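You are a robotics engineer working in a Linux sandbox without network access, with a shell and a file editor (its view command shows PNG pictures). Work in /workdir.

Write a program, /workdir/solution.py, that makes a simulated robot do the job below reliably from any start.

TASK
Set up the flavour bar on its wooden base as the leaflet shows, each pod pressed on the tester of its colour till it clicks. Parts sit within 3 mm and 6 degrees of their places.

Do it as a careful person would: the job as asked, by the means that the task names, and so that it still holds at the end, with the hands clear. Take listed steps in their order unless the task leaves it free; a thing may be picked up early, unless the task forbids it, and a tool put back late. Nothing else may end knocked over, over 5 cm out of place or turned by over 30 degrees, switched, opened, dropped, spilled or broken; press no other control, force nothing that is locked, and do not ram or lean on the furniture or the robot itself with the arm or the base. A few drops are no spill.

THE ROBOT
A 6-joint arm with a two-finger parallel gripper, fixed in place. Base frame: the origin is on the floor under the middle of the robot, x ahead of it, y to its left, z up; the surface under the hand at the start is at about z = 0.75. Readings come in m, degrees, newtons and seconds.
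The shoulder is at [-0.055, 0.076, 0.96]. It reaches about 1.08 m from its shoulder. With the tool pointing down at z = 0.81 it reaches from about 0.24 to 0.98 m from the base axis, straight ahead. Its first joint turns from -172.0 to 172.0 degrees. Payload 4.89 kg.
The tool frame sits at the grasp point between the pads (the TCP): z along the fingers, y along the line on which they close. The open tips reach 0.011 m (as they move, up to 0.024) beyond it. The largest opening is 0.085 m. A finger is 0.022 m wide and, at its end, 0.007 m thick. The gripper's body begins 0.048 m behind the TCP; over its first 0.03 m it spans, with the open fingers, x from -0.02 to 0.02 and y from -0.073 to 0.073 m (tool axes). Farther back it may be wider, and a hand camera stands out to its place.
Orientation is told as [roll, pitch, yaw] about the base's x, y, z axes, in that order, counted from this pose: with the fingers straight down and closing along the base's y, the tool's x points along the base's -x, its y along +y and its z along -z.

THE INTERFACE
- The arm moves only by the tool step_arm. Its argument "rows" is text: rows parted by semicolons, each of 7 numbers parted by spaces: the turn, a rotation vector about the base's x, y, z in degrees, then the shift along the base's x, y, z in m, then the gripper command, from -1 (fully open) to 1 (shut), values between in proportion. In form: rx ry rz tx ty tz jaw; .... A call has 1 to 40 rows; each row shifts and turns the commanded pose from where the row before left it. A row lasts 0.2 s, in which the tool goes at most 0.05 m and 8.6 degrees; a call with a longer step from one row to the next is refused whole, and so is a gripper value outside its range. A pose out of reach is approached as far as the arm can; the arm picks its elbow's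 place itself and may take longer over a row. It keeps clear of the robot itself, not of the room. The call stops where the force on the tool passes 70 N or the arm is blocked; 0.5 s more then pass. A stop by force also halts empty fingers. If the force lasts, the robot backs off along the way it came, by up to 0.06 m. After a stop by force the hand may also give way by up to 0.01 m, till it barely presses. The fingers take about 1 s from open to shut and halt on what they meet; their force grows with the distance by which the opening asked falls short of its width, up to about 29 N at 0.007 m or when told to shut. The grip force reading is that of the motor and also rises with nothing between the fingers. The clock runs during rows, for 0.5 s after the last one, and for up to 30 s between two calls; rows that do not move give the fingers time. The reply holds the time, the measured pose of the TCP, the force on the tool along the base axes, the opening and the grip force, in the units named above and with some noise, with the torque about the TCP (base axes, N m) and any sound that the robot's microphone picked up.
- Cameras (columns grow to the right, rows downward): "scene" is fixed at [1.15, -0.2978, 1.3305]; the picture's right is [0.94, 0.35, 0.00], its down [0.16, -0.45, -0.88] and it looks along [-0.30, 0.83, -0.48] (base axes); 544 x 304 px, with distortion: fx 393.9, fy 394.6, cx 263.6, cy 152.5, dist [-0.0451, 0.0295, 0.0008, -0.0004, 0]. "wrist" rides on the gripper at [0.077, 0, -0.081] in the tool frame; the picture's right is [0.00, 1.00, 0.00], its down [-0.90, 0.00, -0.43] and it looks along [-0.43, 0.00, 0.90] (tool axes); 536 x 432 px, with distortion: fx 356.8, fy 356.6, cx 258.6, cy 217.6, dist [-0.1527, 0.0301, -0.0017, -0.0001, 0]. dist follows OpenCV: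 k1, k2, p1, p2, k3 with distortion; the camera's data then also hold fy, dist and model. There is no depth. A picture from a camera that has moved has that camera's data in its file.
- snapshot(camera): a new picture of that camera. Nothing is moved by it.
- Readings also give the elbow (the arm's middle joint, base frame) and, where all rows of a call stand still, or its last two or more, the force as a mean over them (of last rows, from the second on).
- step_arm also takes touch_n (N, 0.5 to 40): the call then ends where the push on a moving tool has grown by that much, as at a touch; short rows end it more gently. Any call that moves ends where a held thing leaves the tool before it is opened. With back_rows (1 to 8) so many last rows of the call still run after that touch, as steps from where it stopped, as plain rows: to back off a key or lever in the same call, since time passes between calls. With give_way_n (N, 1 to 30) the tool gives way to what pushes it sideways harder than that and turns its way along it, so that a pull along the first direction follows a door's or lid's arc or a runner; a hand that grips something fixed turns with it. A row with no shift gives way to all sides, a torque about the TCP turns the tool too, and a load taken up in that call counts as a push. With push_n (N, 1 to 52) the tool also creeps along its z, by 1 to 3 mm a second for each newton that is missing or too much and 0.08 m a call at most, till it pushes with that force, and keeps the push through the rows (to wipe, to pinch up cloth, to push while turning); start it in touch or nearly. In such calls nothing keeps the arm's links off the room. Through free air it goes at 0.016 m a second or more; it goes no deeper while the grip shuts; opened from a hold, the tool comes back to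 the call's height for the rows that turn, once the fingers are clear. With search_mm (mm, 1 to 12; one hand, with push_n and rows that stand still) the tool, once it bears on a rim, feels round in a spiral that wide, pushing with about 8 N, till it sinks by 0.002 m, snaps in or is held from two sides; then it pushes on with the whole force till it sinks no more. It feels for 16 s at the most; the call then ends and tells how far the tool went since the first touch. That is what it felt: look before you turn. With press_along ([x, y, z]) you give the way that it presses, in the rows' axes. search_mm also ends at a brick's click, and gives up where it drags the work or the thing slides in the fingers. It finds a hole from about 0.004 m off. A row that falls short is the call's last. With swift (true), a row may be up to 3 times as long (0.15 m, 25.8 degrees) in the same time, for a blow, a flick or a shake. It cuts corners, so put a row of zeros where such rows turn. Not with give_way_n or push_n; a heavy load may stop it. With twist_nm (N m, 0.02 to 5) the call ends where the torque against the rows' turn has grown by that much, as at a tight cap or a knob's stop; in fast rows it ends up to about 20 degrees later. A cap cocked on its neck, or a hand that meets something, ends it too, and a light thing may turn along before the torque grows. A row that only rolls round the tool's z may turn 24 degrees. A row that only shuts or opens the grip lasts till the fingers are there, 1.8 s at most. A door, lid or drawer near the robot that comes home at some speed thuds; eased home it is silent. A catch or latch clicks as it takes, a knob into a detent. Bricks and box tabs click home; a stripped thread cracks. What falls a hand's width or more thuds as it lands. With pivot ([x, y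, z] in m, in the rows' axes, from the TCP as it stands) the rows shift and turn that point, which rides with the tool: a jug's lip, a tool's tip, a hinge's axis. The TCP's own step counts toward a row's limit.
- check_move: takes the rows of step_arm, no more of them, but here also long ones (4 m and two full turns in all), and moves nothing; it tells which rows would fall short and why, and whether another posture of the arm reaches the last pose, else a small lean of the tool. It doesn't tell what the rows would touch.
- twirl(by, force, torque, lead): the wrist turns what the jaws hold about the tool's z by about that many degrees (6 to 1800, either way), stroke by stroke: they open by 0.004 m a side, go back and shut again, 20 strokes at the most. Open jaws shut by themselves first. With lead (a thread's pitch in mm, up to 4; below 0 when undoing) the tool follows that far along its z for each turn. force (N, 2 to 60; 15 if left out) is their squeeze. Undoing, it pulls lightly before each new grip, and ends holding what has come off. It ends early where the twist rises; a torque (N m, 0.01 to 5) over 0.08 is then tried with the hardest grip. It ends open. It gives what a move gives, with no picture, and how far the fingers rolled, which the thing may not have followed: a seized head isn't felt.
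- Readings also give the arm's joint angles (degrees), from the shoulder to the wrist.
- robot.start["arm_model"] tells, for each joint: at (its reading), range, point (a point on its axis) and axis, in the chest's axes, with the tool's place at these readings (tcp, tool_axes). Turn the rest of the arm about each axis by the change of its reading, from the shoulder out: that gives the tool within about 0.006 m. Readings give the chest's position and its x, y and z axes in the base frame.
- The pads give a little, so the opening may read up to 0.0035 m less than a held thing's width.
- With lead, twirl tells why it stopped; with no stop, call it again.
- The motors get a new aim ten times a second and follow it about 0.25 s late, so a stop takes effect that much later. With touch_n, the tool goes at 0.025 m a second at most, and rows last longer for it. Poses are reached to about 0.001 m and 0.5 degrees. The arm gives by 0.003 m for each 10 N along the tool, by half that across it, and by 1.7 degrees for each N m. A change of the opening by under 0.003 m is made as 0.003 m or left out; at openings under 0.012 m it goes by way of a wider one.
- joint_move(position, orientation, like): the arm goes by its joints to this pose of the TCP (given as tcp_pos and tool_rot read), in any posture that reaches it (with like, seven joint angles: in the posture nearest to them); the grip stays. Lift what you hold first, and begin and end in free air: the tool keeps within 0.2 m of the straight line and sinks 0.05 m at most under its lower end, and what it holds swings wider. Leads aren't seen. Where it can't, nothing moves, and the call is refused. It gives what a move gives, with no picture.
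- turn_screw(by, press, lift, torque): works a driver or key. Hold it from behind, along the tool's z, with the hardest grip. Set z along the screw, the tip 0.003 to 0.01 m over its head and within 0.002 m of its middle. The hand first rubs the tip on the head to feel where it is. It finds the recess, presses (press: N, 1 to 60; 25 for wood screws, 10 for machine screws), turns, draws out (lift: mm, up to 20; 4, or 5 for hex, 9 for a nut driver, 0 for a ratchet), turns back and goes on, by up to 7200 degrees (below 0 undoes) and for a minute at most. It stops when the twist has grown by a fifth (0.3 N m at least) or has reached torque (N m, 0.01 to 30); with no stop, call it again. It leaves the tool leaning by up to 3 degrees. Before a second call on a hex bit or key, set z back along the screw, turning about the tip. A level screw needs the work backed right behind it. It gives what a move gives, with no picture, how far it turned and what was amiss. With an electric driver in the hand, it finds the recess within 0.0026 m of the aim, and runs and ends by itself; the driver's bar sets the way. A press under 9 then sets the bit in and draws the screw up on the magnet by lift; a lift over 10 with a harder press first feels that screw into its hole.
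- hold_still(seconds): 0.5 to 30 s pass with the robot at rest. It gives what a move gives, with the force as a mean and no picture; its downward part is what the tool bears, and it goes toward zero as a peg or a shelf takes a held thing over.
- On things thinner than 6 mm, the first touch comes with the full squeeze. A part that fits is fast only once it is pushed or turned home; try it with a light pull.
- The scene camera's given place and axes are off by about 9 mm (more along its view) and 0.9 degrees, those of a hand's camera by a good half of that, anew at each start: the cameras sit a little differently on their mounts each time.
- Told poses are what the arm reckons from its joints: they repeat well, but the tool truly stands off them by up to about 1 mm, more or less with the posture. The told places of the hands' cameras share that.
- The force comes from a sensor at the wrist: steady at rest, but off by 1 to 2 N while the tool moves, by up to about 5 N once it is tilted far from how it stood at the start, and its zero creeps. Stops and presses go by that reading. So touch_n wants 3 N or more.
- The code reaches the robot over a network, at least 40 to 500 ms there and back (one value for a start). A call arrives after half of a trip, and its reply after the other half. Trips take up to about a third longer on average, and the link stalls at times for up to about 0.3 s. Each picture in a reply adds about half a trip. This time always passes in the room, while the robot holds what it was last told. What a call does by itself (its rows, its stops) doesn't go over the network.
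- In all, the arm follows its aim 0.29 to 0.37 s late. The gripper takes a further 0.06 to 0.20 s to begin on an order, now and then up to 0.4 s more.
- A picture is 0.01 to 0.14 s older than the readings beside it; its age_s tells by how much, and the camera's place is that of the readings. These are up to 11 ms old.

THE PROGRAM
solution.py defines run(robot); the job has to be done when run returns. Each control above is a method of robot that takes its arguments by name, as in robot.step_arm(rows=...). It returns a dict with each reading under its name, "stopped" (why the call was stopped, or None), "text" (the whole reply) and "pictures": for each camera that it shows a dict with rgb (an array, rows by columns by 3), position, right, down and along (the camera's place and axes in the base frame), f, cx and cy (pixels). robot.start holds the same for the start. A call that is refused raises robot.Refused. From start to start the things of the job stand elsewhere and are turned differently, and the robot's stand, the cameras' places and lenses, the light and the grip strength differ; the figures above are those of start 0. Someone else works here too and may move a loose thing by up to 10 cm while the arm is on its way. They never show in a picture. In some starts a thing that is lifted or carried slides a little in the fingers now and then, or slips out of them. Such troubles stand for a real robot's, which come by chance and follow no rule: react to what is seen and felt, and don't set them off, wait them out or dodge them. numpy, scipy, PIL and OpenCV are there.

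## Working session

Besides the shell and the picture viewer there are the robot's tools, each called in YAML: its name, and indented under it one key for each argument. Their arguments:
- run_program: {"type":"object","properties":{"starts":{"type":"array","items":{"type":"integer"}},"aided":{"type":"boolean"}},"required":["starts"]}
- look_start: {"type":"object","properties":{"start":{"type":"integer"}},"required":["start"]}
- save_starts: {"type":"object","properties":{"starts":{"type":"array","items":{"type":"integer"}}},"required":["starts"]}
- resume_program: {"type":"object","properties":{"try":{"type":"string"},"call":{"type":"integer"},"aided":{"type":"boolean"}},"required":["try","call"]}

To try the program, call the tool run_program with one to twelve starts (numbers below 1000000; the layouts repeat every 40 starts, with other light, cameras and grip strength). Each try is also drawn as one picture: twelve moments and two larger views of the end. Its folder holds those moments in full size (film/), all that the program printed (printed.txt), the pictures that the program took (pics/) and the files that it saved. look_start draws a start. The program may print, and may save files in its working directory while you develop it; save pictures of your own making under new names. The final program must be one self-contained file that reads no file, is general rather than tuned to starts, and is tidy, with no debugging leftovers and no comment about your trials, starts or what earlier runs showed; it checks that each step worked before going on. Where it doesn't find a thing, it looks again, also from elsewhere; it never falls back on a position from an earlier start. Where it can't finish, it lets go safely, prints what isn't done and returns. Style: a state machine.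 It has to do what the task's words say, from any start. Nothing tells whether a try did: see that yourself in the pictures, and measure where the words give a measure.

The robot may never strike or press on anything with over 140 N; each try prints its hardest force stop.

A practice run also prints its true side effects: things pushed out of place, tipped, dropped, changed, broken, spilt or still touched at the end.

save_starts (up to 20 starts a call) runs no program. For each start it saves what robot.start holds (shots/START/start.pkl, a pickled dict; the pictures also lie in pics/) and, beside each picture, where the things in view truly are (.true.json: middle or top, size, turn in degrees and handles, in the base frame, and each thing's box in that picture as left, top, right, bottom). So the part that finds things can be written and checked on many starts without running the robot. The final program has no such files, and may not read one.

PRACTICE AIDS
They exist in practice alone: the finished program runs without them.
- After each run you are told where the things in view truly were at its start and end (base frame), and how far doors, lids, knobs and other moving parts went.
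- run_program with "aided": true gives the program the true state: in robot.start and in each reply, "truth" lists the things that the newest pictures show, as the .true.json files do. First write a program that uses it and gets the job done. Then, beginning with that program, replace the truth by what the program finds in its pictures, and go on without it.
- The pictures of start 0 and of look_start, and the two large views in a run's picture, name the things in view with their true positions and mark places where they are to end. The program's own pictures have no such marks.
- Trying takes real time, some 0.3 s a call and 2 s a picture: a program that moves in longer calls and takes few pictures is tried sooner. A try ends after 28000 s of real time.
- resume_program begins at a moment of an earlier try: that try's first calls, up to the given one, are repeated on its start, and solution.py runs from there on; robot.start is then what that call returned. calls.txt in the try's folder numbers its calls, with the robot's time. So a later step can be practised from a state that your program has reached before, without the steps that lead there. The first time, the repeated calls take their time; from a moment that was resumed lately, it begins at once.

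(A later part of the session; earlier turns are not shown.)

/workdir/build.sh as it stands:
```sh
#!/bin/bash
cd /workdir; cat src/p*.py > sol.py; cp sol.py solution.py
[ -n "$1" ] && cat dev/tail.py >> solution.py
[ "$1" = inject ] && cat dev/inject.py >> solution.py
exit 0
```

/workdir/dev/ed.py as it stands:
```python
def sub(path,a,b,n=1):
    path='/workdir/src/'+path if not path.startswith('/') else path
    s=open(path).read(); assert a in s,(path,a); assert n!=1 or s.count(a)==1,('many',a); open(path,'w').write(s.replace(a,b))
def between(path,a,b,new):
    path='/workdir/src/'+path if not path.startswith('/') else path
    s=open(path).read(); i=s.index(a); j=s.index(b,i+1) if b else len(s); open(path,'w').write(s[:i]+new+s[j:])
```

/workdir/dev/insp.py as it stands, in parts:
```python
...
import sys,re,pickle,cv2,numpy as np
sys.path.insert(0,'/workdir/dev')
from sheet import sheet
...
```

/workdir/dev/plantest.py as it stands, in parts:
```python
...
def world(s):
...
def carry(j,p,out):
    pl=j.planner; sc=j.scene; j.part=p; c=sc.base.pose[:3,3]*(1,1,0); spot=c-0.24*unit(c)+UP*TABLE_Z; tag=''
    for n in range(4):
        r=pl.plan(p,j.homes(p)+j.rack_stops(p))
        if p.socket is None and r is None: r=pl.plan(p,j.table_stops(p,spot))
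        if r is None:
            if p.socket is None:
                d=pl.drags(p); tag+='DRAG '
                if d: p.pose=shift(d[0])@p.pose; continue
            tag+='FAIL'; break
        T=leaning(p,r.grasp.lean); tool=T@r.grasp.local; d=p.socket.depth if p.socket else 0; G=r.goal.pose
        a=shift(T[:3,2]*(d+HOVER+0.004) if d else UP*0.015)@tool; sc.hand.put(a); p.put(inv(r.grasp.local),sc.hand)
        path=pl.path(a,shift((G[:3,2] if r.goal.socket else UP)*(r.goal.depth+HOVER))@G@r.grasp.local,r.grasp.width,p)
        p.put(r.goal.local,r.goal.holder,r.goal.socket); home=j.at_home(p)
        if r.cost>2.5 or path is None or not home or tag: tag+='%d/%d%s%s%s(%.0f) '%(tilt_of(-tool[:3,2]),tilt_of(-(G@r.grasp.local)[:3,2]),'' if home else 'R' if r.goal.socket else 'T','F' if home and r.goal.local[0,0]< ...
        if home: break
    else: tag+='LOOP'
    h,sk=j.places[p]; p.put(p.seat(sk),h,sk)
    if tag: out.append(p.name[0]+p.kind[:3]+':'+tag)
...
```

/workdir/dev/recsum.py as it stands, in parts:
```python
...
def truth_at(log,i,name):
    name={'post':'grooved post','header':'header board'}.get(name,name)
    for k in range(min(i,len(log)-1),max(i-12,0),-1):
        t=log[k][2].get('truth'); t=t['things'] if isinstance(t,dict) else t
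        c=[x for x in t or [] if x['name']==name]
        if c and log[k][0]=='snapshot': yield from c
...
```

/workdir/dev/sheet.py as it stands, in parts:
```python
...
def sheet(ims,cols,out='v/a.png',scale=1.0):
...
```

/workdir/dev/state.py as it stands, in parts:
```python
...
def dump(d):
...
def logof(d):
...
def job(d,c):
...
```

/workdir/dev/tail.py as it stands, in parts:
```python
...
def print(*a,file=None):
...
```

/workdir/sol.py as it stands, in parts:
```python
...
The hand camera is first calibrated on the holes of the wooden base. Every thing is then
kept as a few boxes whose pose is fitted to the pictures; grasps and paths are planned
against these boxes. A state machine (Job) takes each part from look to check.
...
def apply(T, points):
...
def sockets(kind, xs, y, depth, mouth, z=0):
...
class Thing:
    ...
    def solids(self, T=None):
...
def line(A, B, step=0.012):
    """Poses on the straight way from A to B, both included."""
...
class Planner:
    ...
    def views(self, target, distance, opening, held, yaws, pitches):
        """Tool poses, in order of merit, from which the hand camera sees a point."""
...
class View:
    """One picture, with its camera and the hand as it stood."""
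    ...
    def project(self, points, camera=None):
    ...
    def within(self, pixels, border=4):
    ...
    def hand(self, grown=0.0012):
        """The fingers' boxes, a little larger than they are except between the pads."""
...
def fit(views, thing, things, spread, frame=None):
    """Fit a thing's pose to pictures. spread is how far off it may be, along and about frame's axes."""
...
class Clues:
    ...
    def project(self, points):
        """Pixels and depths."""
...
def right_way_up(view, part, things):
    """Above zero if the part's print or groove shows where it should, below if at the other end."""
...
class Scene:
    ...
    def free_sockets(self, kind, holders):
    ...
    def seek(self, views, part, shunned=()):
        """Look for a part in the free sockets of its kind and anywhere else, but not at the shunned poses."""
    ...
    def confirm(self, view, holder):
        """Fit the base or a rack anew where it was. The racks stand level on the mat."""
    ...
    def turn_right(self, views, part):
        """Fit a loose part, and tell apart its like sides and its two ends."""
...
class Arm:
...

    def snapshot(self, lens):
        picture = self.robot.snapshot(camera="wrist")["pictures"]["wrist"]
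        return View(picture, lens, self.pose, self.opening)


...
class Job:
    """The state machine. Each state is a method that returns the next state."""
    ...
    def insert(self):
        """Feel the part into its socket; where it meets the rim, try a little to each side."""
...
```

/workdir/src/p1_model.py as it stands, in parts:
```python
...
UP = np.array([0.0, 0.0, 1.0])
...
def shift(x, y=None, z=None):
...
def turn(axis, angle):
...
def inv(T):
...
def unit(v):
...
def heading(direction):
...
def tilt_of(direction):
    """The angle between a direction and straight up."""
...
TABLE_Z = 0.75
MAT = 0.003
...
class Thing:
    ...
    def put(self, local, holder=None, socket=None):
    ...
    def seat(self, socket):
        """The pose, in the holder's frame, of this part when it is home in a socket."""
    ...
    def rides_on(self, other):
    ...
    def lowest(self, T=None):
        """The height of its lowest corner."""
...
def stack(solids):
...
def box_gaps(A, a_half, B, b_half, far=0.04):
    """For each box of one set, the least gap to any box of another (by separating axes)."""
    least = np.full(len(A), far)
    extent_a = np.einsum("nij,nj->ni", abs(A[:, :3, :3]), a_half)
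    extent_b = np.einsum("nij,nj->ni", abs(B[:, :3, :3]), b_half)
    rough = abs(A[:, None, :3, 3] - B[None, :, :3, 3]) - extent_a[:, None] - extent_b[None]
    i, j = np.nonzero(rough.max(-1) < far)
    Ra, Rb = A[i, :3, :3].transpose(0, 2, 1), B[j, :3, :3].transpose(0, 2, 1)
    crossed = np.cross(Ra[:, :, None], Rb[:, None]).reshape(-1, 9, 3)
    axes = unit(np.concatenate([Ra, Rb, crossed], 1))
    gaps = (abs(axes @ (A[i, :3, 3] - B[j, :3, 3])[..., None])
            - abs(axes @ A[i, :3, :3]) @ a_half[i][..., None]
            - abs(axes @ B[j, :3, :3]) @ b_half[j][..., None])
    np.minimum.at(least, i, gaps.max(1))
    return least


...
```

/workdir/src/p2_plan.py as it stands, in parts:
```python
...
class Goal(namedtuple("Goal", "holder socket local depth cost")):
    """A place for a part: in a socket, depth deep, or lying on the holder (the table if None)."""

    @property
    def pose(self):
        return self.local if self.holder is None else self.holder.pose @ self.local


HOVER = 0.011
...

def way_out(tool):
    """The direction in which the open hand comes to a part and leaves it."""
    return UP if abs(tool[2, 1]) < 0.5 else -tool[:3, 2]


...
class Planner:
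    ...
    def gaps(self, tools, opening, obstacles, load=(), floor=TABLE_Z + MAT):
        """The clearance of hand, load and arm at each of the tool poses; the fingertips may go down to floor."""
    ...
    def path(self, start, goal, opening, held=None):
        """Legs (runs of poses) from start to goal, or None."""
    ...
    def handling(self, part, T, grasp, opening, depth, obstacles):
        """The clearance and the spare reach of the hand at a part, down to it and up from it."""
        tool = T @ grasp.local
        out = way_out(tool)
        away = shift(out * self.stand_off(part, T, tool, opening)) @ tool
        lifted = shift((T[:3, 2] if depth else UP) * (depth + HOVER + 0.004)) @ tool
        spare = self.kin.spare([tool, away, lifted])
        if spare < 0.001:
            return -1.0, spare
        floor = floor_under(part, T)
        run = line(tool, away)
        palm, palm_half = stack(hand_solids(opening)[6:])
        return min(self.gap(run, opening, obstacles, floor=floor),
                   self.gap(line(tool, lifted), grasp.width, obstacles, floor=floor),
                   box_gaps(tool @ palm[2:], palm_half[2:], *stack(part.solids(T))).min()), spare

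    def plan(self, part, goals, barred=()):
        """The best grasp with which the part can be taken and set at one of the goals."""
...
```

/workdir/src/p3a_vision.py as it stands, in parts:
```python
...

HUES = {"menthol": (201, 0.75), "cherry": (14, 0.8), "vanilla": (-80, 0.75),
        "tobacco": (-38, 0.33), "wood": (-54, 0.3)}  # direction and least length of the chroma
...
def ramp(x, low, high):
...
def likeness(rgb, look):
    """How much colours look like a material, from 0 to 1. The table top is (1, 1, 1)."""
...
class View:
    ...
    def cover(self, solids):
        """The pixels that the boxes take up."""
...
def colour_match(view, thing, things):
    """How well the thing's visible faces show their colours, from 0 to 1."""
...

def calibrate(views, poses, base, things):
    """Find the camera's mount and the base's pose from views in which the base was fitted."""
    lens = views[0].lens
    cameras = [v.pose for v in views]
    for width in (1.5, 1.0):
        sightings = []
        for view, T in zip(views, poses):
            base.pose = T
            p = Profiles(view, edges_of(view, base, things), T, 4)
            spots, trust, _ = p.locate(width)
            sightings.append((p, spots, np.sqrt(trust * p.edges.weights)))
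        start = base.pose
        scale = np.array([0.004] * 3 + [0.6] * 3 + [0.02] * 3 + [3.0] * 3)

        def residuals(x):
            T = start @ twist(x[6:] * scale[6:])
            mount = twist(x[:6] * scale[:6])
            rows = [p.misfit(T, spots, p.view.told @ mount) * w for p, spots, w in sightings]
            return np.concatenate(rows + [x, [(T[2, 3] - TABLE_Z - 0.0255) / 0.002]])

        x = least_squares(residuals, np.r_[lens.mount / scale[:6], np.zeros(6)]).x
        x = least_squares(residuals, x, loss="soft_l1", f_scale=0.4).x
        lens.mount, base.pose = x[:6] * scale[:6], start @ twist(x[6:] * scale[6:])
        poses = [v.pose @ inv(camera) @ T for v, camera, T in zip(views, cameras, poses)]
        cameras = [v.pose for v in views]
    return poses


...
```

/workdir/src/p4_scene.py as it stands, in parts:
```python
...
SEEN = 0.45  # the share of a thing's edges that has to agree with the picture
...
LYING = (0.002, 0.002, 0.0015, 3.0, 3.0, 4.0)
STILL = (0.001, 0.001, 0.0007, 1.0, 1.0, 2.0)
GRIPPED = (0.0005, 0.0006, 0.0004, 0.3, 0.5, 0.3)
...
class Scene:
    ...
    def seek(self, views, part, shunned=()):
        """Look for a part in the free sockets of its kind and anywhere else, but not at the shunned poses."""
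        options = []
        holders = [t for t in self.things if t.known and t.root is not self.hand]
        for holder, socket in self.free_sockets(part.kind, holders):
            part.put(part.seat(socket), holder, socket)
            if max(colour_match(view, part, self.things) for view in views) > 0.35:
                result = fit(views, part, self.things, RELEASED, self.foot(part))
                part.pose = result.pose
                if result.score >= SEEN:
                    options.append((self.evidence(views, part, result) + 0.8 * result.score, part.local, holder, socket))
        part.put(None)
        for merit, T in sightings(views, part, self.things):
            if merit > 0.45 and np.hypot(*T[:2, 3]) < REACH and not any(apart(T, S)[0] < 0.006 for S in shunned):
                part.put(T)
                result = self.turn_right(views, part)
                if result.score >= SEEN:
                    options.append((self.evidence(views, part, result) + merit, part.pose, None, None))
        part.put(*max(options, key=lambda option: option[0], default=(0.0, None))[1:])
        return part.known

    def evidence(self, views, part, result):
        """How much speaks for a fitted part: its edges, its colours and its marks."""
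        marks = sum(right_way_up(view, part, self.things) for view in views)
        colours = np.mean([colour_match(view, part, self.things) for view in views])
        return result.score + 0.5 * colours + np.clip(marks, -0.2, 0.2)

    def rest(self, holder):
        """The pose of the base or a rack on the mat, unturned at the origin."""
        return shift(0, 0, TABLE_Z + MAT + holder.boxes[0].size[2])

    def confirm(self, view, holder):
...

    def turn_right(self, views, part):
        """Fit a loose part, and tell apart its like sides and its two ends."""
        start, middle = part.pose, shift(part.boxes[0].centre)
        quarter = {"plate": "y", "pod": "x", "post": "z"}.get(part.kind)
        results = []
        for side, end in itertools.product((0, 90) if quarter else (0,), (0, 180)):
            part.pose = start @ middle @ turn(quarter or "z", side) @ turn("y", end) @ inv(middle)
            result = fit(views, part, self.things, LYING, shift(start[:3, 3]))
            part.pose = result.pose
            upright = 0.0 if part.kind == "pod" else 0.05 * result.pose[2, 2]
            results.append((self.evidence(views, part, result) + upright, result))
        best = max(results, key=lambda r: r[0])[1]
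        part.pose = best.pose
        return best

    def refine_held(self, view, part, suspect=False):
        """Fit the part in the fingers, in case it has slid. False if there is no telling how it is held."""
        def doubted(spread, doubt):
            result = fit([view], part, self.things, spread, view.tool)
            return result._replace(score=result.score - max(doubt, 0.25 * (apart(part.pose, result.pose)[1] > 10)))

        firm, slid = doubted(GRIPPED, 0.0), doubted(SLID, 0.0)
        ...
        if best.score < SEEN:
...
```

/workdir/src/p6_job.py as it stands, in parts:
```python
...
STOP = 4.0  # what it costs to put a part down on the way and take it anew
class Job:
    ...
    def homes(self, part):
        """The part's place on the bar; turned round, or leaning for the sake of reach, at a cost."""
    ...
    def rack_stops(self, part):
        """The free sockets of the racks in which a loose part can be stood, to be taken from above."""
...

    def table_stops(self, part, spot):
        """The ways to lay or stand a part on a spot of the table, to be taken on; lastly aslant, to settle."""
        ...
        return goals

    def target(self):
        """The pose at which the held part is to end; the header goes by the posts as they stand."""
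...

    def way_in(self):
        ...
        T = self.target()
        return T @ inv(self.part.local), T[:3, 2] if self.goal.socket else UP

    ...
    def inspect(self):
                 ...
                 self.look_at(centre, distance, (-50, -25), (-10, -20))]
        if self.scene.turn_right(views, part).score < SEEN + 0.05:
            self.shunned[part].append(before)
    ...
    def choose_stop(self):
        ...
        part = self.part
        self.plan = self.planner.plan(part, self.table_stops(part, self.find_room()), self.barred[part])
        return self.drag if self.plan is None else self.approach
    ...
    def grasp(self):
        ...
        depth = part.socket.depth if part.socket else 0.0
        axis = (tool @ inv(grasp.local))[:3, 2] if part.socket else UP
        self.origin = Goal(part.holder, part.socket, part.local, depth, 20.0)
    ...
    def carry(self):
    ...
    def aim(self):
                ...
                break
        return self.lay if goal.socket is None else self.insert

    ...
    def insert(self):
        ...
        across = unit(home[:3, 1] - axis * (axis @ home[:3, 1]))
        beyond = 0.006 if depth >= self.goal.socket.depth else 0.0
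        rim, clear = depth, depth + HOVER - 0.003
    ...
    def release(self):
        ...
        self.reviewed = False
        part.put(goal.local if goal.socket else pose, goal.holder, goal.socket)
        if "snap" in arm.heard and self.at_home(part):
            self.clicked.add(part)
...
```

```bash
cd /workdir; python3 - <<'E'
import sys; sys.path.insert(0,'/workdir/dev')
from ed import *
sub('p1_model.py','np.minimum.at(least, i, gaps.max(1))','np.minimum.at(least, i, gaps[..., 0].max(1))')
E
./build.sh debug; export OMP_NUM_THREADS=1; time python3 dev/plantest.py 0 25; cd dev; timeout 400 python3 flathead.py $(seq 0 13)
```

```text
0 13s tpod:19/70(6) |mpod:10/0T(10) 54/35(4) |cpod:10/10T(14) 54/35R(10) 0/0(2) |ppos:20/19(3) |hhea:25/25(4) 
25 14s tpla:10/10F(3) |mpla:10/10F(3) |vpla:4/0(3) |tpod:9/0T(15) 54/35R(10) 10/10(3) |cpod:0/0T(9) 54/35(4) |hhea:35/35F(8) 
0 3s r0.87 yaw86 13 13 13 13 13 13 13 13
1 1s r0.75 yaw-84 7 7 7 7 7 7 7 7
2 1s r0.76 yaw-100 7 7 7 7 7 7 7 7
3 2s r0.87 yaw-165 - - - - - - - -
4 6s r0.83 yaw103 13 13 13 13 13 13 13 13
5 10s r0.75 yaw112 13 13 13 13 13 13 13 13
6 1s r0.90 yaw-88 9 9 9 9 9 9 9 9
7 3s r0.86 yaw114 15 14 14 14 14 14 14 14
8 2s r0.91 yaw16 - - - - - - - -
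9 9s r0.78 yaw95 13 13 13 13 13 13 13 13
10 3s r0.80 yaw-12 - - - - - - - -
11 12s r0.71 yaw109 13 13 13 13 13 13 13 13
12 1s r0.73 yaw-98 7 7 7 7 7 7 7 7
13 2s r0.86 yaw134 - 15 15 15 - 15 15 15
real	0m27.454s
user	0m27.018s
sys	0m0.122s
```

```bash
cd /workdir; cat > /tmp/e4.py <<'E'
import sys; sys.path.insert(0,'/workdir/dev')
from ed import *
sub('p2_plan.py','''def way_out(tool):''','''def way_up(T):
    """The direction in which a part at a pose is lifted off or set in."""
    return T[:3, 2] if T[2, 2] > 0.99 else UP


def way_out(tool):''')
sub('p2_plan.py','shift((T[:3, 2] if depth else UP) * (depth + HOVER + 0.004))','shift(way_up(T) * (depth + HOVER + 0.004))')
sub('p2_plan.py','''"""A place for a part: in a socket, depth deep, or lying on the holder (the table if None)."""''','''"""A place for a part in the holder's frame (the room's if None), depth deep in a hole."""''')
sub('p6_job.py','T[:3, 2] if self.goal.socket else UP','way_up(T)')
sub('p6_job.py','axis = (tool @ inv(grasp.local))[:3, 2] if part.socket else UP','axis = way_up(tool @ inv(grasp.local))')
sub('p6_job.py','return self.lay if goal.socket is None else self.insert','return self.insert if goal.depth else self.lay')
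sub('p6_job.py','beyond = 0.006 if depth >= self.goal.socket.depth else 0.0','beyond = 0.0 if self.goal.socket and depth < self.goal.socket.depth else 0.006')
sub('p6_job.py','''        part.put(goal.local if goal.socket else pose, goal.holder, goal.socket)
''','''        part.put(*((goal.local, goal.holder, goal.socket) if goal.socket else (pose,)))
''')
between('p6_job.py','    def table_stops(self','    def target(self','''    def other_stops(self, part, spot):
        """The ways to put a part down so that it can be taken on, mostly on a spot of the table."""
        before, stops, goals = part.pose, [], []

        def on_table(R, cost):
            return Goal(None, None, shift(spot - UP * part.lowest(R)) @ R, 0.0, cost)

        on_edge = abs(before[2, 0]) > 0.7 and part.size[1] > 0.01
        for yaw in heading(spot) + np.arange(0, 360, 45):
            stops.append(on_table(turn("z", yaw) @ turn("x", 90) @ turn("z", 90 * on_edge), STOP))
            if part.size[1] > 0.01:
                stops.append(on_table(turn("z", yaw), 2 * STOP))
        if part.kind == "header":  # on its end in its slot
            for (rack, slot), x, end in itertools.product(
                    self.scene.free_sockets("header", self.scene.racks), (-0.05, 0.05), (-90, 90)):
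                local = shift(slot.x + x, slot.y, part.size[0] / 2 - slot.depth) @ turn("y", end)
                stops.append(Goal(rack, None, local, slot.depth, STOP))
        for stop in stops:
            part.pose = stop.pose
            onward = self.planner.plan(part, self.homes(part) + self.rack_stops(part))
            if onward is not None:
                goals += [stop._replace(local=stop.local @ turn("z", flip), cost=stop.cost + onward.cost) for flip in (0, 180)]
        part.pose = before
        face = before[:3, 1] * np.sign(before[2, 1])  # as a last resort: aslant, to settle by itself
        aslant = turn(unit(np.cross(face, UP + 1e-6)), max(0.0, tilt_of(face) - 40)) @ shift(-before[:3, 3]) @ before
        return goals + [on_table(turn("z", yaw) @ aslant, 8 * STOP) for yaw in range(0, 360, 30)]

''')
sub('p6_job.py','self.table_stops','self.other_stops')
sub('/workdir/dev/plantest.py','table_stops','other_stops')
sub('/workdir/dev/plantest.py',"shift((G[:3,2] if r.goal.socket else UP)*","shift(way_up(G)*")
sub('/workdir/dev/plantest.py',"p.put(r.goal.local,r.goal.holder,r.goal.socket); home","p.put(*((r.goal.local,r.goal.holder,r.goal.socket) if r.goal.socket else (G,))); home")
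sub('/workdir/dev/plantest.py',"'R' if r.goal.socket else 'T'","'R' if r.goal.socket else 'E' if r.goal.depth else 'T'")
E
python3 /tmp/e4.py; ./build.sh debug
cat > dev/flathead.py <<'E'
from plantest import *
for s in map(int,sys.argv[1:]):
    j=world(s); t0=time.time()
    for p in j.scene.parts[:-1]: h,sk=j.places[p]; p.put(p.seat(sk),h,sk)
    p=j.part=j.scene.parts[-1]; c=j.scene.base.pose[:3,3]*(1,1,0); spot=c-0.24*unit(c)+UP*TABLE_Z; out=[]
    Rr=turn('z',heading(spot)+77*s)@turn('x',90); p.put(shift(spot-UP*p.lowest(Rr))@Rr); carry(j,p,out)
    B=j.scene.base.pose; print(s,'%.0fs'%(time.time()-t0),out[0][5:],end=' | ',flush=True)
E
export OMP_NUM_THREADS=1; cd dev; timeout 570 python3 flathead.py $(seq 0 39)
```

```text
0 1s 4/87F(13)  | 1 1s 0/90(7)  | 2 1s 4/90(7)  | 3 4s 45/45E(14) 54/35(5)  | 4 1s 10/87F(13)  | 5 2s 0/87F(13)  | 6 1s 10/90(9)  | 7 1s 14/87F(14)  | 8 12s 0/0T(34) 0/0T(34) 0/0T(34) 0/0T(34) LOOP | 9 1s 0/87F(13)  | 10 4s 45/45E(14) 54/35(5)  | 11 2s 0/87F(13)  | 12 1s 0/90(7)  | 13 1s 45/87F(15)  | 14 0s 35/90(9)  | 15 1s 14/87F(14)  | 16 1s 0/87F(13)  | 17 1s 4/87F(13)  | 18 1s 19/87F(13)  | 19 1s 10/90(8)  | 20 2s 0/87F(13)  | 21 10s 0/0T(34) 0/0T(34) 0/0T(34) 0/0T(34) LOOP | 22 1s 0/87F(13)  | 23 1s 4/87F(13)  | 24 1s 19/90(7)  | 25 0s 4/90(9)  | 26 2s 0/87F(13)  | 27 1s 14/90(7)  | 28 4s 0/0T(21) 35/87F(14)  | 29 1s 40/87F(15)  | 30 1s 14/87F(13)  | 31 0s 35/90(9)  | 32 4s 45/45E(14) 44/45F(8)  | 33 4s 45/45E(14) 44/45F(8)  | 34 0s 0/90(7)  | 35 0s 14/87F(13)  | 36 0s 4/90(7)  | 37 0s 0/90(7)  | 38 1s 4/87F(14)  | 39 13s 0/0T(34) 0/0T(34) 0/0T(34) 0/0T(34) LOOP | 
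```

```bash
cd /workdir; cat /tmp/dump.log; export OMP_NUM_THREADS=1; timeout 560 python3 dev/planbench.py runs/015_start3:1040 runs/015_start7 $(ls -d runs/015_start14 | while read d; do [ -f $d/states.pkl ] && echo $d; done)
```

```text
3[1040] header low-2 up[-0.1 -0.9  0.4] 3s 42/59E(15) 44/44(4) 
7[61] menthol plate low3 up[-0.1 -1.   0. ] 1s 5/0T(10) 45/45F(8) 
7[96] vanilla plate low3 up[-1. -0. -0.] 5s DRAG 9/40T(34) 20/19T(11) 44/45F(8) 
7[126] menthol plate low3 up[ 0. -1.  0.] 1s 2/0T(10) 45/45F(8) 
7[147] menthol plate low-0 up[-0.  1.  0.] 0s 44/45(5) 
7[159] vanilla plate low3 up[-1. -0. -0.] 3s 9/40T(34) 20/19T(11) 44/45F(8) 
7[230] vanilla plate low3 up[1. 0. 0.] 3s 10/60T(37) 20/19T(11) 45/45(5) 
7[248] vanilla plate low3 up[-0.  1. -0.] 2s DRAG 8/10T(11) 44/45(5) 
7[266] vanilla plate low3 up[-0.1 -1.  -0. ] 2s 6/10T(11) 45/45F(8) 
7[322] menthol plate low-2 up[ 0. -1.  0.] 1s 1/0T(10) 45/45F(8) 
7[340] menthol plate low-1 up[ 0. -1.  0.] 0s 44/45F(8) 
7[352] vanilla plate low2 up[-0.  1. -0.] 1s 2/0T(11) 45/45(5) 
7[370] vanilla plate low-0 up[-0.  1.  0.] 0s 44/45(5) 
7[388] vanilla plate low-3 up[-0.1  1.   0.3] 0s 30/45(4) 
7[449] vanilla tester low-1 up[-0.3 -1.   0. ] 2s 17/10T(12) 45/45F(8) 
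7[489] cherry tester low3 up[ 1. -0.  0.] 2s 0/0T(15) 54/35F(9) 
7[511] vanilla tester low1 up[-0. -1. -0.] 0s 55/34(7) 
7[773] post low0 up[ 1.  -0.1  0.3] 6s 11/4T(11) 54/35(5) 
7[805] post low-6 up[ 0.9  0.1 -0.3] 5s 13/4T(11) 54/35(5) 
7[849] post low3 up[0.9 0.3 0.3] 5s 23/4T(11) 54/35(5) 
7[893] post low6 up[0.2 1.  0.2] 5s 14/4T(9) 45/45(4) 
7[913] post low1 up[ 0.3 -0.9  0.2] 0s 26/55(7) 
7[954] header low1 up[ 0.  -0.9  0.3] 6s 42/49E(17) 54/34R(7) 14/14(1) 
7[991] header low-3 up[ 0. -1. -0.] 14s DRAG DRAG DRAG DRAG LOOP
7[1009] header low21 up[-0.  0.  1.] 0s
14[43] tobacco plate low1 up[-0. -0. -1.] 2s 29/20T(33) 20/19T(11) 45/45(6) 
14[72] menthol plate low3 up[0. 0. 1.] 0s
14[305] cherry tester low3 up[ 0.1  1.  -0. ] 2s DRAG 5/0T(8) 44/44(4) 
14[323] cherry tester low-6 up[-0.8  0.6  0.1] 3s DRAG DRAG DRAG DRAG LOOP
14[341] cherry tester low-4 up[-0.7  0.8  0.1] 3s DRAG DRAG DRAG DRAG LOOP
14[359] cherry tester low-8 up[-0.8  0.6 -0. ] 3s DRAG DRAG DRAG DRAG LOOP
14[377] cherry tester low1 up[ 0. -1. -0.] 0s 45/45(4) 
14[475] tobacco pod low27 up[-1. -0. -0.] 7s DRAG 11/10T(13) 54/35(8) 
14[704] post low28 up[-1.  -0.2 -0. ] 6s 14/10T(10) 50/40(5) 
14[744] post low5 up[-1.   0.3  0. ] 15s DRAG DRAG DRAG DRAG LOOP
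```

```bash
cd /workdir; cat > dev/mkbench.py <<'E'
"""collects search and inspect moments (with pictures and truth) of aided runs in dev/bench/*.pkl"""
from state import *
import sol as S
os.makedirs('/workdir/dev/bench',exist_ok=True)
NAME={'post':'grooved post','header':'header board'}
for d in sys.argv[1:]:
    st=dump(d); log=logof(d); tag=d.split('/')[-1].replace('start','')
    for c,nx in zip(st,st[1:]):
        if c['state'] not in('search','inspect'): continue
        j=job(d,c); p=j.part; idx=[i for i in range(c['call'],nx['call']) if log[i][0]=='snapshot']
        n=3 if c['state']=='search' else len(idx)
        for g in range(0,len(idx)-n+1,max(n,1)):
            if n<2: break
            V=views(j,d,idx[g],n); known=[t.pose[:3,3] for t in j.scene.parts if t.known and t is not p and t.kind==p.kind and t.flavour==p.flavour]
            T=[x for v in V for x in v.truth or [] if x['name']==NAME.get(p.name,p.name) and all(np.linalg.norm(k-x['centre'])>0.02 for k in known)]
            pics=[(log[v.call][2]['pictures']['wrist'],v.tool,v.opening) for v in V]
            pickle.dump(dict(c=dict(c,reply=None),pics=pics,truth=T[-1] if T else None,n=len(T),name=p.name),open('/workdir/dev/bench/%s_%04d_%s.pkl'%(tag,idx[g],c['state'][0]),'wb'))
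E
cat > dev/bench.py <<'E'
import sys,glob,pickle,time;sys.path[:0]=['/workdir','/workdir/dev']
import sol as S,numpy as np,cv2
from sheet import sheet
class R: start=pickle.load(open('/workdir/shots/0/start.pkl','rb'))
def load(f):
    b=pickle.load(open(f,'rb')); c=b['c']; j=S.Job(R); T=j.scene.things; del T[19:]
    for t,(k,fl,local,h,sk) in zip(T,c['things']): t.put(local,None if h is None else T[h],None if sk is None else T[h].sockets[sk])
    j.scene.lens.mount,j.scene.lens.white=c['mount'],c['white']; j.part=T[c['part']]
    V=[S.View(p,j.scene.lens,tool,w) for p,tool,w in b['pics']]; j.scene.hand.put(V[-1].tool)
    for h in j.scene.racks+[j.scene.base]:
        if f.endswith('s.pkl'): j.scene.confirm(max(V,key=lambda v:v.within(v.project(h.pose[:3,3]),60)),h)
    return j,V,b['truth']
def err(p,t):
    if t is None: return None
    lo=p.lowest(); hi=2*p.pose[2,3]-lo
    return np.linalg.norm(p.pose[:3,3]-t['centre'])*1e3,abs(S.tilt_of(p.pose[:3,2])-t['tilt']),abs((hi-lo)-np.diff(t['foot_top_z'])[0])*1e3
def files(kind,args): return [f for f in sorted(glob.glob('/workdir/dev/bench/*_%s.pkl'%kind)) if not args or any(a in f for a in args)]
def overlay(v,p,txt='',size=230):
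    im=(255*np.clip(v.rgb/1.25,0,1)**0.8).astype(np.uint8); z=3; im=cv2.resize(im,None,fx=z,fy=z,interpolation=cv2.INTER_CUBIC)
    if not p.known: return cv2.resize(im,(size,size),interpolation=cv2.INTER_AREA)
    P=np.concatenate([v.project(S.apply(T,S.CORNERS*h)) for T,h in p.solids()]); Q=np.rint((P+0.5)*z-0.5).astype(int)
    for k in range(len(p.boxes)):
        for a,b in S.BOX_EDGES: cv2.line(im,tuple(map(int,Q[8*k+a])),tuple(map(int,Q[8*k+b])),(255,0,255),1,cv2.LINE_AA)
    cv2.circle(im,tuple(int(x*z) for x in v.project(S.apply(p.pose,S.UP*p.size[2]/2))),5,(0,255,255),-1)
    c=Q.mean(0); r=max(np.ptp(Q,axis=0).max()*0.7,90); M=np.array([[1,0,r-c[0]],[0,1,r-c[1]]],float)
    im=cv2.resize(cv2.warpAffine(im,M,(int(2*r),int(2*r))),(size,size),interpolation=cv2.INTER_AREA); cv2.putText(im,txt,(3,14),0,0.45,(0,0,255),1); return im
if __name__=='__main__':
    kind=sys.argv[1]; ims=[]; good=n=0; seen=[]
    for f in files(kind,sys.argv[2:]):
        j,V,t=load(f); p=j.part; tag=f.split('/')[-1][4:-6]; t0=time.time()
        if t and not sys.argv[2:] and sum(x==t for x in seen)>=2: continue
        seen.append(t)
        if kind=='i':
            e0=err(p,t)
            if e0 is None or e0[0]>25: continue
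            q=j.scene.turn_right(V,p).score; s='%.2f'%q
        else: j.scene.seek(V,p); s='sock' if p.socket else '%.2f'%S.fit(V,p,j.scene.things,S.STILL).score if p.known else ''
        e=err(p,t) if p.known else None; ok=(e is not None and e[0]<2.5+2*(kind=='s') and e[1]<5+3*(kind=='s') and e[2]<3+2*(kind=='s')) or (t is None and not p.known); n+=1; good+=ok
        if not ok or sys.argv[2:]:
            print(tag,p.name,s,'none' if not p.known else 'FALSE' if e is None else 'e%.0f t%.0f h%.0f'%e,t and 'z%.0f t%d'%(t['centre'][2]*1e3-750,t['tilt']),'%.0fs'%(time.time()-t0),flush=True); ims+=[overlay(v,p,tag) for v in V[:2]]
    print(good,'of',n)
    if ims: sheet(ims[:36],6)
E
export OMP_NUM_THREADS=1; cd dev; python3 mkbench.py ../runs/015_start{3,5,7,9,14}; ls bench | wc -l; ls bench/*_s.pkl | wc -l; du -sh bench; timeout 500 python3 bench.py i
```

```text
273
135
454M	bench
14_0320 cherry tester 0.77 e1 t1 h12 z9 t86 0s
14_0338 cherry tester 0.86 e2 t0 h12 z8 t87 0s
14_0356 cherry tester 0.88 e1 t0 h14 z6 t90 0s
14_0484 vanilla pod 0.58 e3 t8 h13 z9 t90 0s
14_0549 cherry pod 0.73 e2 t8 h4 z6 t90 0s
14_0597 tobacco pod 0.66 e3 t9 h15 z9 t90 0s
14_0701 post 0.82 e6 t1 h9 z34 t90 0s
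3_0057 menthol plate 0.55 e7 t16 h3 z49 t1 0s
3_0117 menthol plate 0.57 e13 t22 h7 z49 t0 0s
3_0172 menthol plate 0.55 e7 t2 h4 z43 t23 0s
3_0204 menthol plate 0.38 e7 t6 h0 z43 t23 0s
3_0242 cherry plate 0.40 e9 t27 h23 z29 t90 0s
3_0859 cherry pod 0.84 e1 t2 h4 z6 t90 0s
3_1037 header 0.99 e1 t3 h3 z21 t71 0s
3_1112 header 0.99 e1 t4 h3 z21 t72 0s
5_0177 menthol plate 0.75 e2 t2 h10 z2 t90 0s
5_0646 header 0.93 e1 t4 h6 z23 t90 0s
5_0668 header 0.95 e1 t3 h4 z23 t90 0s
7_0058 menthol plate 0.68 e3 t2 h5 z5 t90 0s
7_0192 menthol plate 0.82 e3 t1 h2 z2 t90 0s
7_0263 vanilla plate 0.69 e2 t1 h3 z5 t90 0s
7_0385 vanilla plate 0.57 e5 t15 h15 z2 t90 0s
7_0446 vanilla tester 0.93 e1 t1 h6 z9 t90 0s
7_0550 tobacco pod 0.68 e3 t15 h7 z9 t90 0s
7_0606 menthol pod 0.20 e21 t45 h22 z6 t90 0s
7_0664 vanilla pod 0.44 e2 t18 h9 z9 t90 0s
7_0770 post 0.60 e4 t4 h12 z27 t78 0s
7_0786 post 0.64 e1 t29 h14 z27 t78 0s
7_0802 post 0.67 e2 t30 h17 z27 t78 0s
7_0862 post 0.52 e10 t5 h17 z27 t78 0s
7_0890 post 0.57 e6 t1 h2 z27 t78 0s
9_0154 menthol plate 0.51 e7 t20 h17 z2 t90 0s
9_0267 menthol tester 0.44 e6 t12 h18 z15 t90 0s
9_0483 cherry pod 0.72 e1 t0 h3 z9 t79 0s
9_0561 post 0.51 e19 t0 h5 z20 t99 0s
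9_0593 post 0.42 e20 t8 h15 z20 t99 0s
9_0622 post 0.59 e4 t8 h15 z20 t99 0s
9_0773 header 0.93 e1 t1 h4 z20 t86 0s
64 of 102
```

View /workdir/v/a.png

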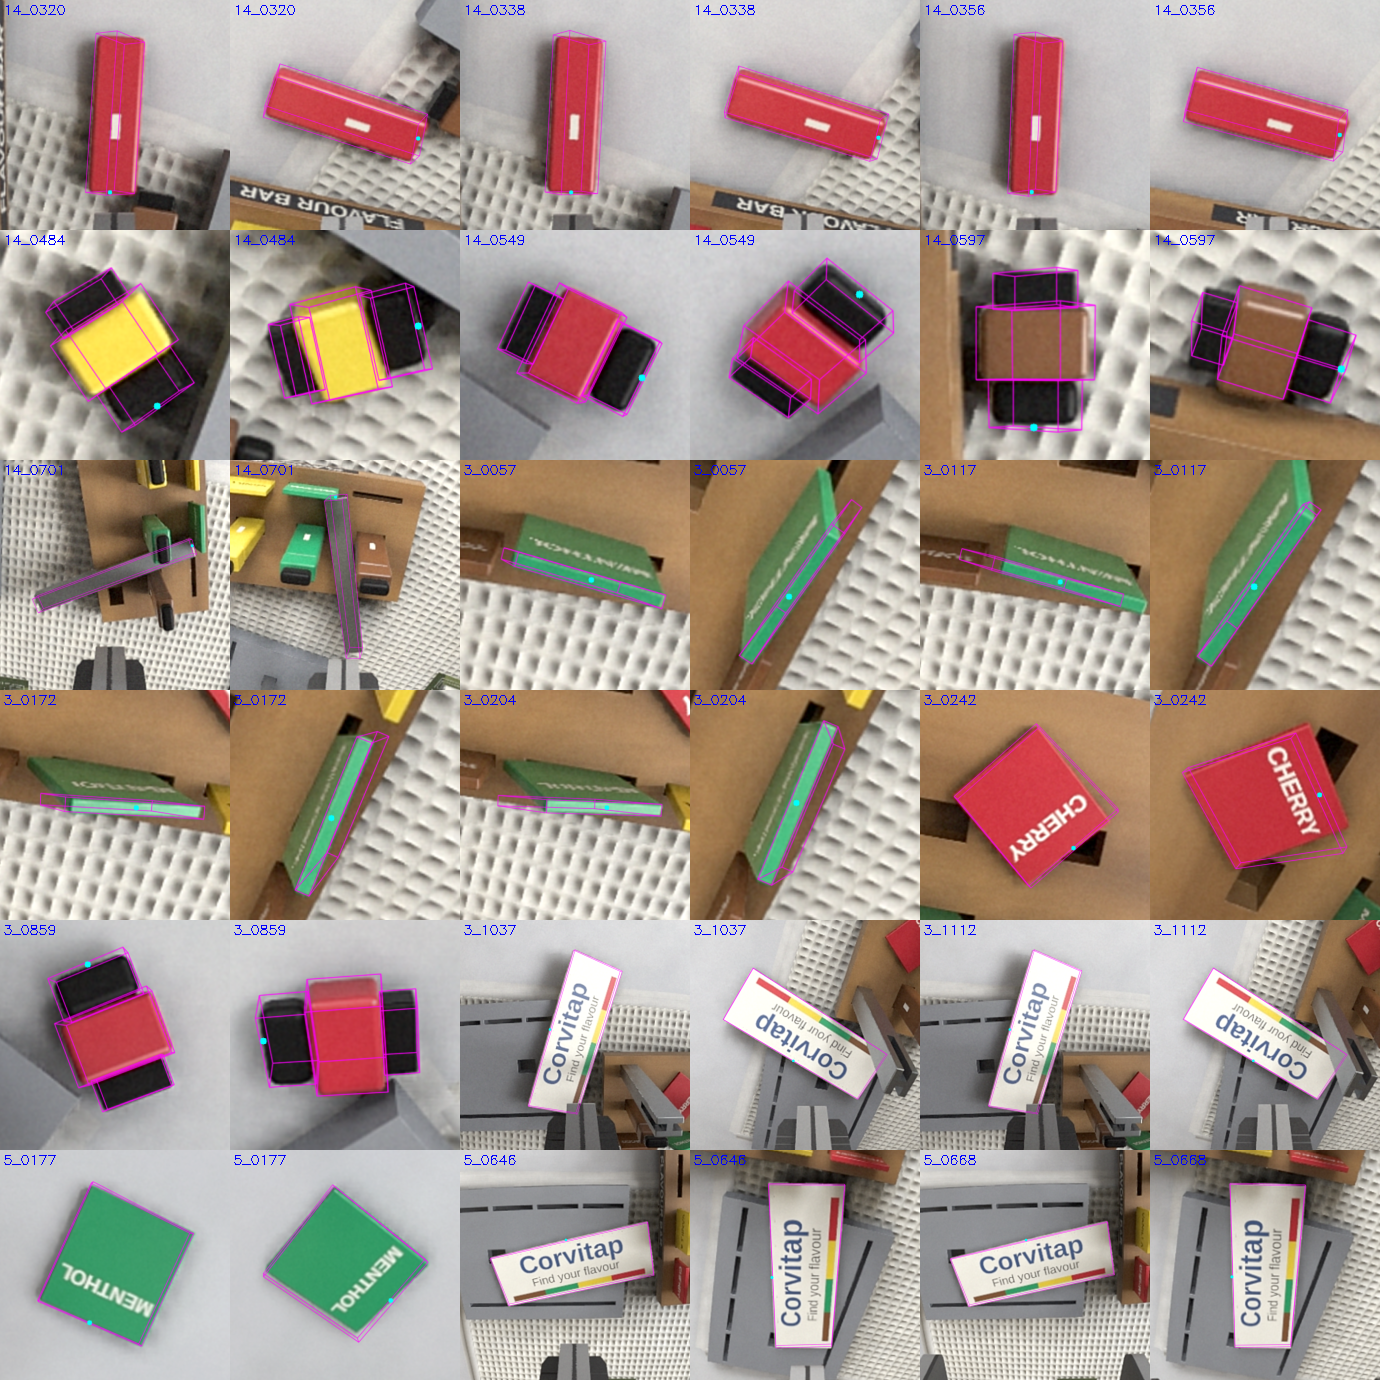

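```bash
cd /workdir; cat > /tmp/e5.py <<'E'
import sys; sys.path.insert(0,'/workdir/dev')
from ed import *
sub('p3a_vision.py','''def calibrate(views''','''def spill(view, thing):
    """How much of the thing's colour shows just outside its outline, from 0 to 1."""
    inside = view.cover(thing.solids())
    ring = cv2.dilate(inside, np.ones((13, 13))) > cv2.dilate(inside, np.ones((4, 4)))
    return float(likeness(view.rgb[ring], thing.boxes[0].look).mean()) if ring.any() else 0.0


def calibrate(views''')
sub('p4_scene.py','''STILL = (''','''RESTING = (0.004, 0.004, 0.0012, 1.2, 1.2, 6.0)
STILL = (''')
between('p4_scene.py','    def evidence(self','    def rest(self','''    def evidence(self, views, part, result):
        """How much speaks for a fitted part: its edges, its colours and its marks, and that there is room for it."""
        marks = sum(right_way_up(view, part, self.things) for view in views)
        colours = np.mean([0.5 * colour_match(view, part, self.things) - (part.flavour is not None) * spill(view, part)
                           for view in views])
        others = stack([s for t in self.things if t.known and not t.rides_on(part) for s in t.solids()])
        overlap = -min(part.lowest() - TABLE_Z, box_gaps(*stack(part.solids()), *others).min()) * (part.socket is None)
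        return result.score + colours + np.clip(marks, -0.2, 0.2) - 0.3 * ramp(overlap, 0.002, 0.008)

''')
between('p4_scene.py','    def turn_right(self','    def refine_held','''    def resting(self, part, T):
        """The poses near T in which the part would rest flat on the table, the mat, a rack or the base."""
        levels = [TABLE_Z + MAT / 2]
        for holder in [self.base] + self.racks:
            if holder.known and np.less(abs(apply(inv(holder.pose), T[:3, 3])), holder.size / 2 + UP).all():
                levels = [holder.pose[2, 3]]
        poses = []
        for normal in (n * np.sign(n[2]) for n in T[:3, :3].T if abs(n[2]) > 0.5):
            R = turn(unit(np.cross(normal, UP)), tilt_of(normal)) @ shift(-T[:3, 3]) @ T
            poses += [shift(*T[:2, 3], level - part.lowest(R)) @ R for level in levels]
        return [P for P in poses if abs(P[2, 3] - T[2, 3]) < 0.015]

    def best_fit(self, views, part, changes):
        """Fit a loose part from each of some changes of its pose, free and at rest. The best fit and its merit."""
        middle, results = shift(part.boxes[0].centre), []
        for T in [part.pose @ middle @ change @ inv(middle) for change in changes]:
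            for start, spread in [(T, LYING)] + [(P, RESTING) for P in self.resting(part, T)]:
                part.pose = start
                result = fit(views, part, self.things, spread, shift(start[:3, 3]))
                part.pose = result.pose
                likelier = 0.1 * (spread is RESTING) + 0.05 * result.pose[2, 2] * (part.kind != "pod")
                results.append((result, self.evidence(views, part, result) + likelier))
        result, merit = max(results, key=lambda r: r[1])
        part.pose = result.pose
        return result, merit

    def measure(self, views, part, thorough=True):
        """Fit a loose part, and tell apart its like sides and its two ends."""
        quarter = {"plate": "y", "pod": "x", "post": "z"}.get(part.kind)
        alike = [turn(quarter or "z", side) @ turn("y", end) for side in (0, 90)[:1 + bool(quarter)] for end in (0, 180)]
        if thorough:
            self.best_fit(views, part, alike)
            turns = [turn("z", a) for a in (0, -20, 20, -45, 45)] + [turn(k, a) for k in "xy" for a in (-15, 15)]
            slides = [shift(np.eye(3)[part.size.argmax()] * s * part.size.max()) for s in (-0.1, 0.1)]
            self.best_fit(views, part, turns + slides)
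        return self.best_fit(views, part, alike)

''')
sub('p4_scene.py','''                result = self.turn_right(views, part)
                if result.score >= SEEN:
                    options.append((self.evidence(views, part, result) + merit, part.pose, None, None))
''','''                result, evidence = self.measure(views, part, thorough=False)
                if result.score >= SEEN:
                    options.append((evidence + merit, part.pose, None, None))
''')
sub('p6_job.py','self.scene.turn_right(views, part).score','self.scene.measure(views, part)[0].score')
sub('/workdir/dev/bench.py','j.scene.turn_right(V,p).score','j.scene.measure(V,p)[0].score')
E
python3 /tmp/e5.py; ./build.sh debug; export OMP_NUM_THREADS=1; cd dev; time timeout 560 python3 bench.py i
```

```text
14_0320 cherry tester 0.89 e1 t3 h5 z9 t86 2s
14_0338 cherry tester 0.88 e1 t3 h3 z8 t87 2s
3_0057 menthol plate 0.74 e7 t16 h1 z49 t1 3s
3_0172 menthol plate 0.37 e11 t10 h12 z43 t23 3s
3_0204 menthol plate 0.39 e8 t14 h11 z43 t23 3s
3_1112 header 0.99 e1 t4 h3 z21 t72 2s
5_0646 header 0.95 e1 t1 h4 z23 t90 3s
7_0770 post 0.61 e4 t4 h15 z27 t78 2s
7_0786 post 0.65 e1 t31 h20 z27 t78 2s
7_0802 post 0.52 e12 t30 h18 z27 t78 2s
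7_0862 post 0.62 e12 t6 h20 z27 t78 2s
7_0890 post 0.50 e6 t5 h18 z27 t78 2s
9_0561 post 0.43 e19 t14 h4 z20 t99 2s
9_0593 post 0.49 e21 t2 h0 z20 t99 2s
9_0622 post 0.57 e11 t9 h21 z20 t99 3s
9_0663 post 0.74 e3 t1 h0 z9 t91 3s
9_0753 header 0.92 e2 t1 h3 z20 t86 1s
9_0773 header 0.92 e1 t1 h4 z20 t86 1s
84 of 102
real	4m46.311s
user	4m45.268s
sys	0m0.136s
```

View /workdir/v/a.png

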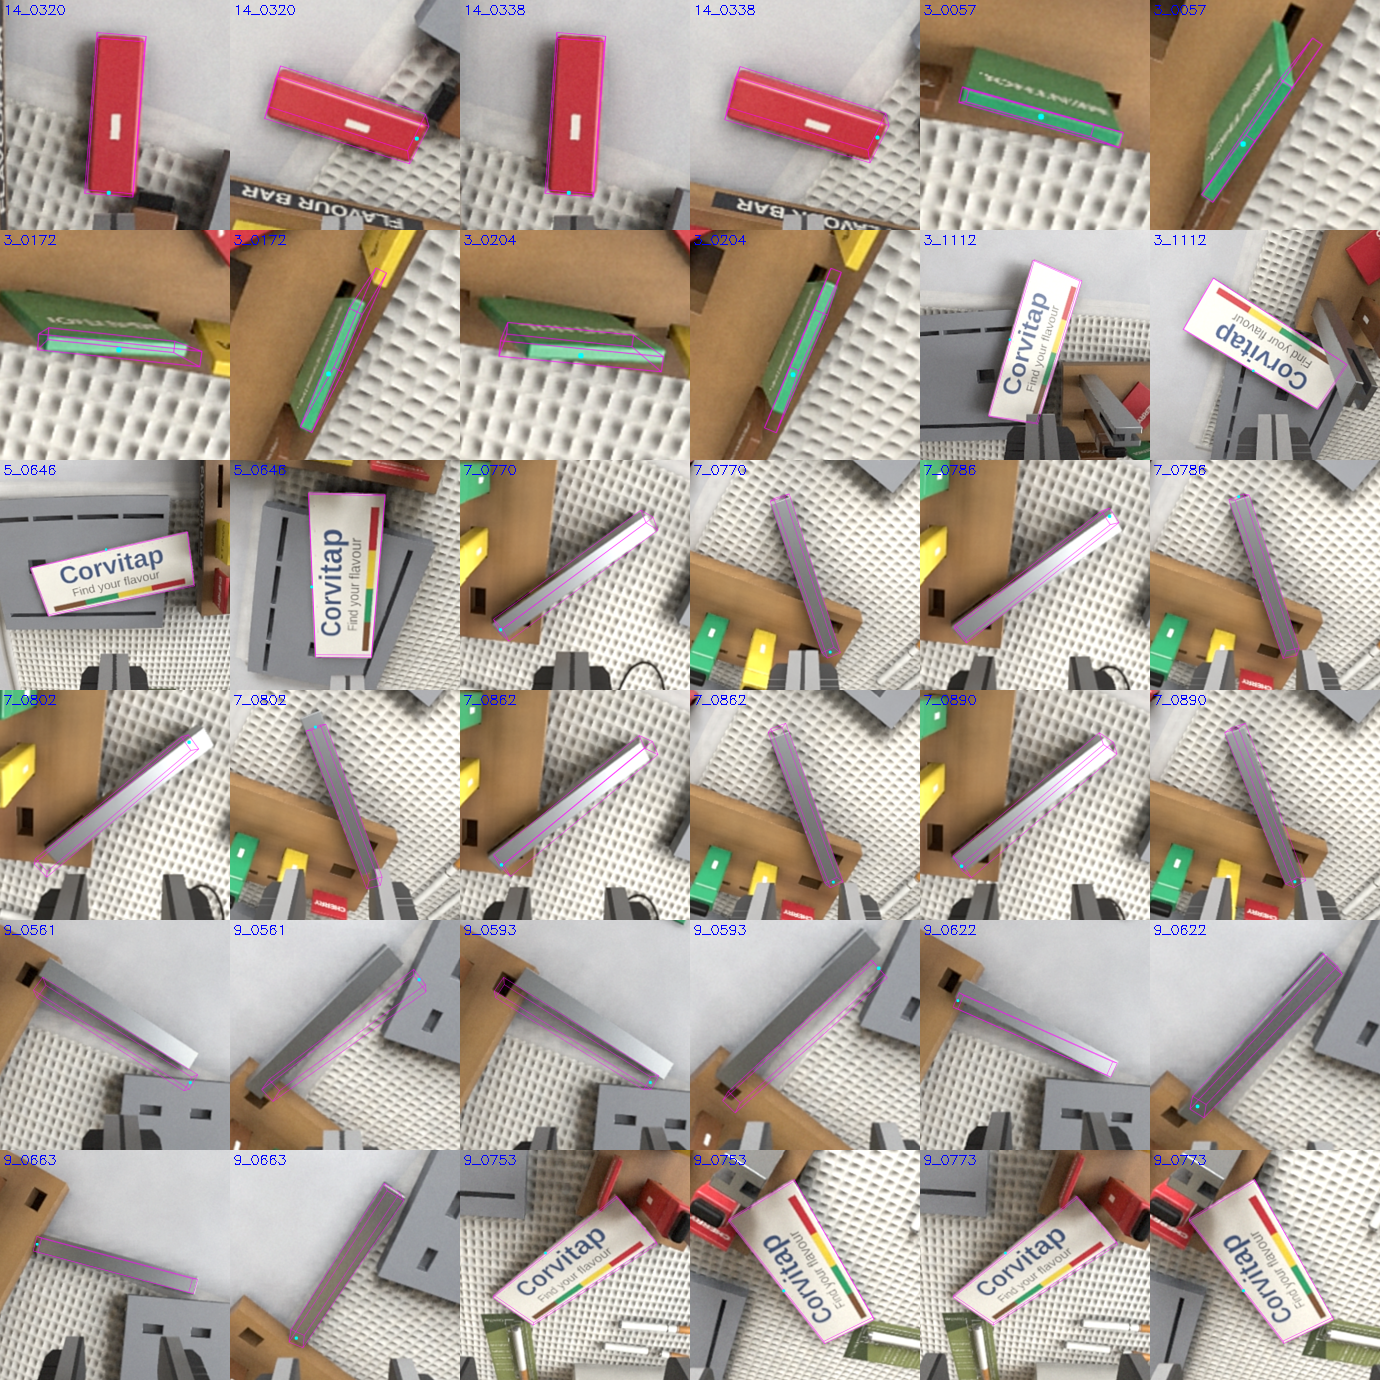

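```bash
cd /workdir; cat /tmp/dump.log; python3 - <<'E'
import sys; sys.path.insert(0,'/workdir/dev')
from ed import *
sub('p3a_vision.py','"menthol": (201, 0.75)','"menthol": (210, 0.72)')
E
./build.sh debug; export OMP_NUM_THREADS=1; cd dev; python3 - <<'E'
from bench import *
from collections import Counter
c=Counter()
for f in files('s',[]):
    b=pickle.load(open(f,'rb')); c[b['name'].split()[-1],b['n']]+=1
    if b['name'] in('post','header'): print(f.split('/')[-1][4:-6],b['name'][0],b['n'],end=' | ')
print(c)
E
time timeout 500 python3 bench.py s 9_055 9_058 9_059 9_06 7_076 7_08
```

```text
runs/015_start14 331 795
runs/015_start13 359 878
14_0695 p 3 | 14_0729 p 3 | 14_0735 p 3 | 3_0922 p 3 | 3_0928 p 3 | 3_0957 p 3 | 3_0963 p 3 | 3_0969 p 3 | 3_1031 h 3 | 3_1049 h 3 | 3_1088 h 3 | 3_1106 h 3 | 5_0530 p 3 | 5_0536 p 3 | 5_0574 p 3 | 5_0585 p 3 | 5_0591 p 3 | 5_0597 p 3 | 5_0640 h 3 | 7_0764 p 3 | 7_0780 p 3 | 7_0814 p 3 | 7_0820 p 3 | 7_0834 p 3 | 7_0840 p 3 | 7_0878 p 3 | 7_0884 p 3 | 7_0898 p 3 | 7_0904 p 3 | 7_0945 h 3 | 7_0965 h 3 | 7_0982 h 3 | 7_1000 h 3 | 9_0555 p 3 | 9_0587 p 3 | 9_0598 p 3 | 9_0616 p 3 | 9_0634 p 3 | 9_0651 p 3 | 9_0657 p 3 | 9_0699 h 3 | 9_0717 h 3 | 9_0747 h 3 | Counter({('plate', 3): 60, ('post', 3): 31, ('pod', 3): 20, ('tester', 3): 12, ('header', 3): 12})
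7_0764 post 0.51 e4 t4 h10 z27 t78 5s
7_0814 post  none z27 t78 4s
7_0820 post 0.88 e1 t0 h0 z27 t78 7s
7_0834 post  none z27 t78 4s
7_0840 post 0.63 e8 t26 h9 z27 t78 6s
7_0878 post  none z27 t78 4s
7_0884 post 0.89 e7 t2 h8 z27 t78 7s
7_0898 post  none z27 t78 4s
9_0555 post 0.61 e20 t7 h14 z20 t99 8s
9_0587 post 0.69 e19 t9 h18 z20 t99 9s
9_0598 post 0.64 e14 t9 h17 z20 t99 8s
9_0616 post 0.65 e12 t7 h12 z20 t99 10s
9_0634 post 0.80 e1 t1 h4 z9 t91 10s
9_0651 post  none z9 t91 4s
9_0657 post 0.83 e1 t1 h4 z9 t91 11s
9_0699 header 0.89 e223 t1 h54 z34 t90 8s
3 of 16
real	1m54.974s
user	1m54.456s
sys	0m0.633s
```

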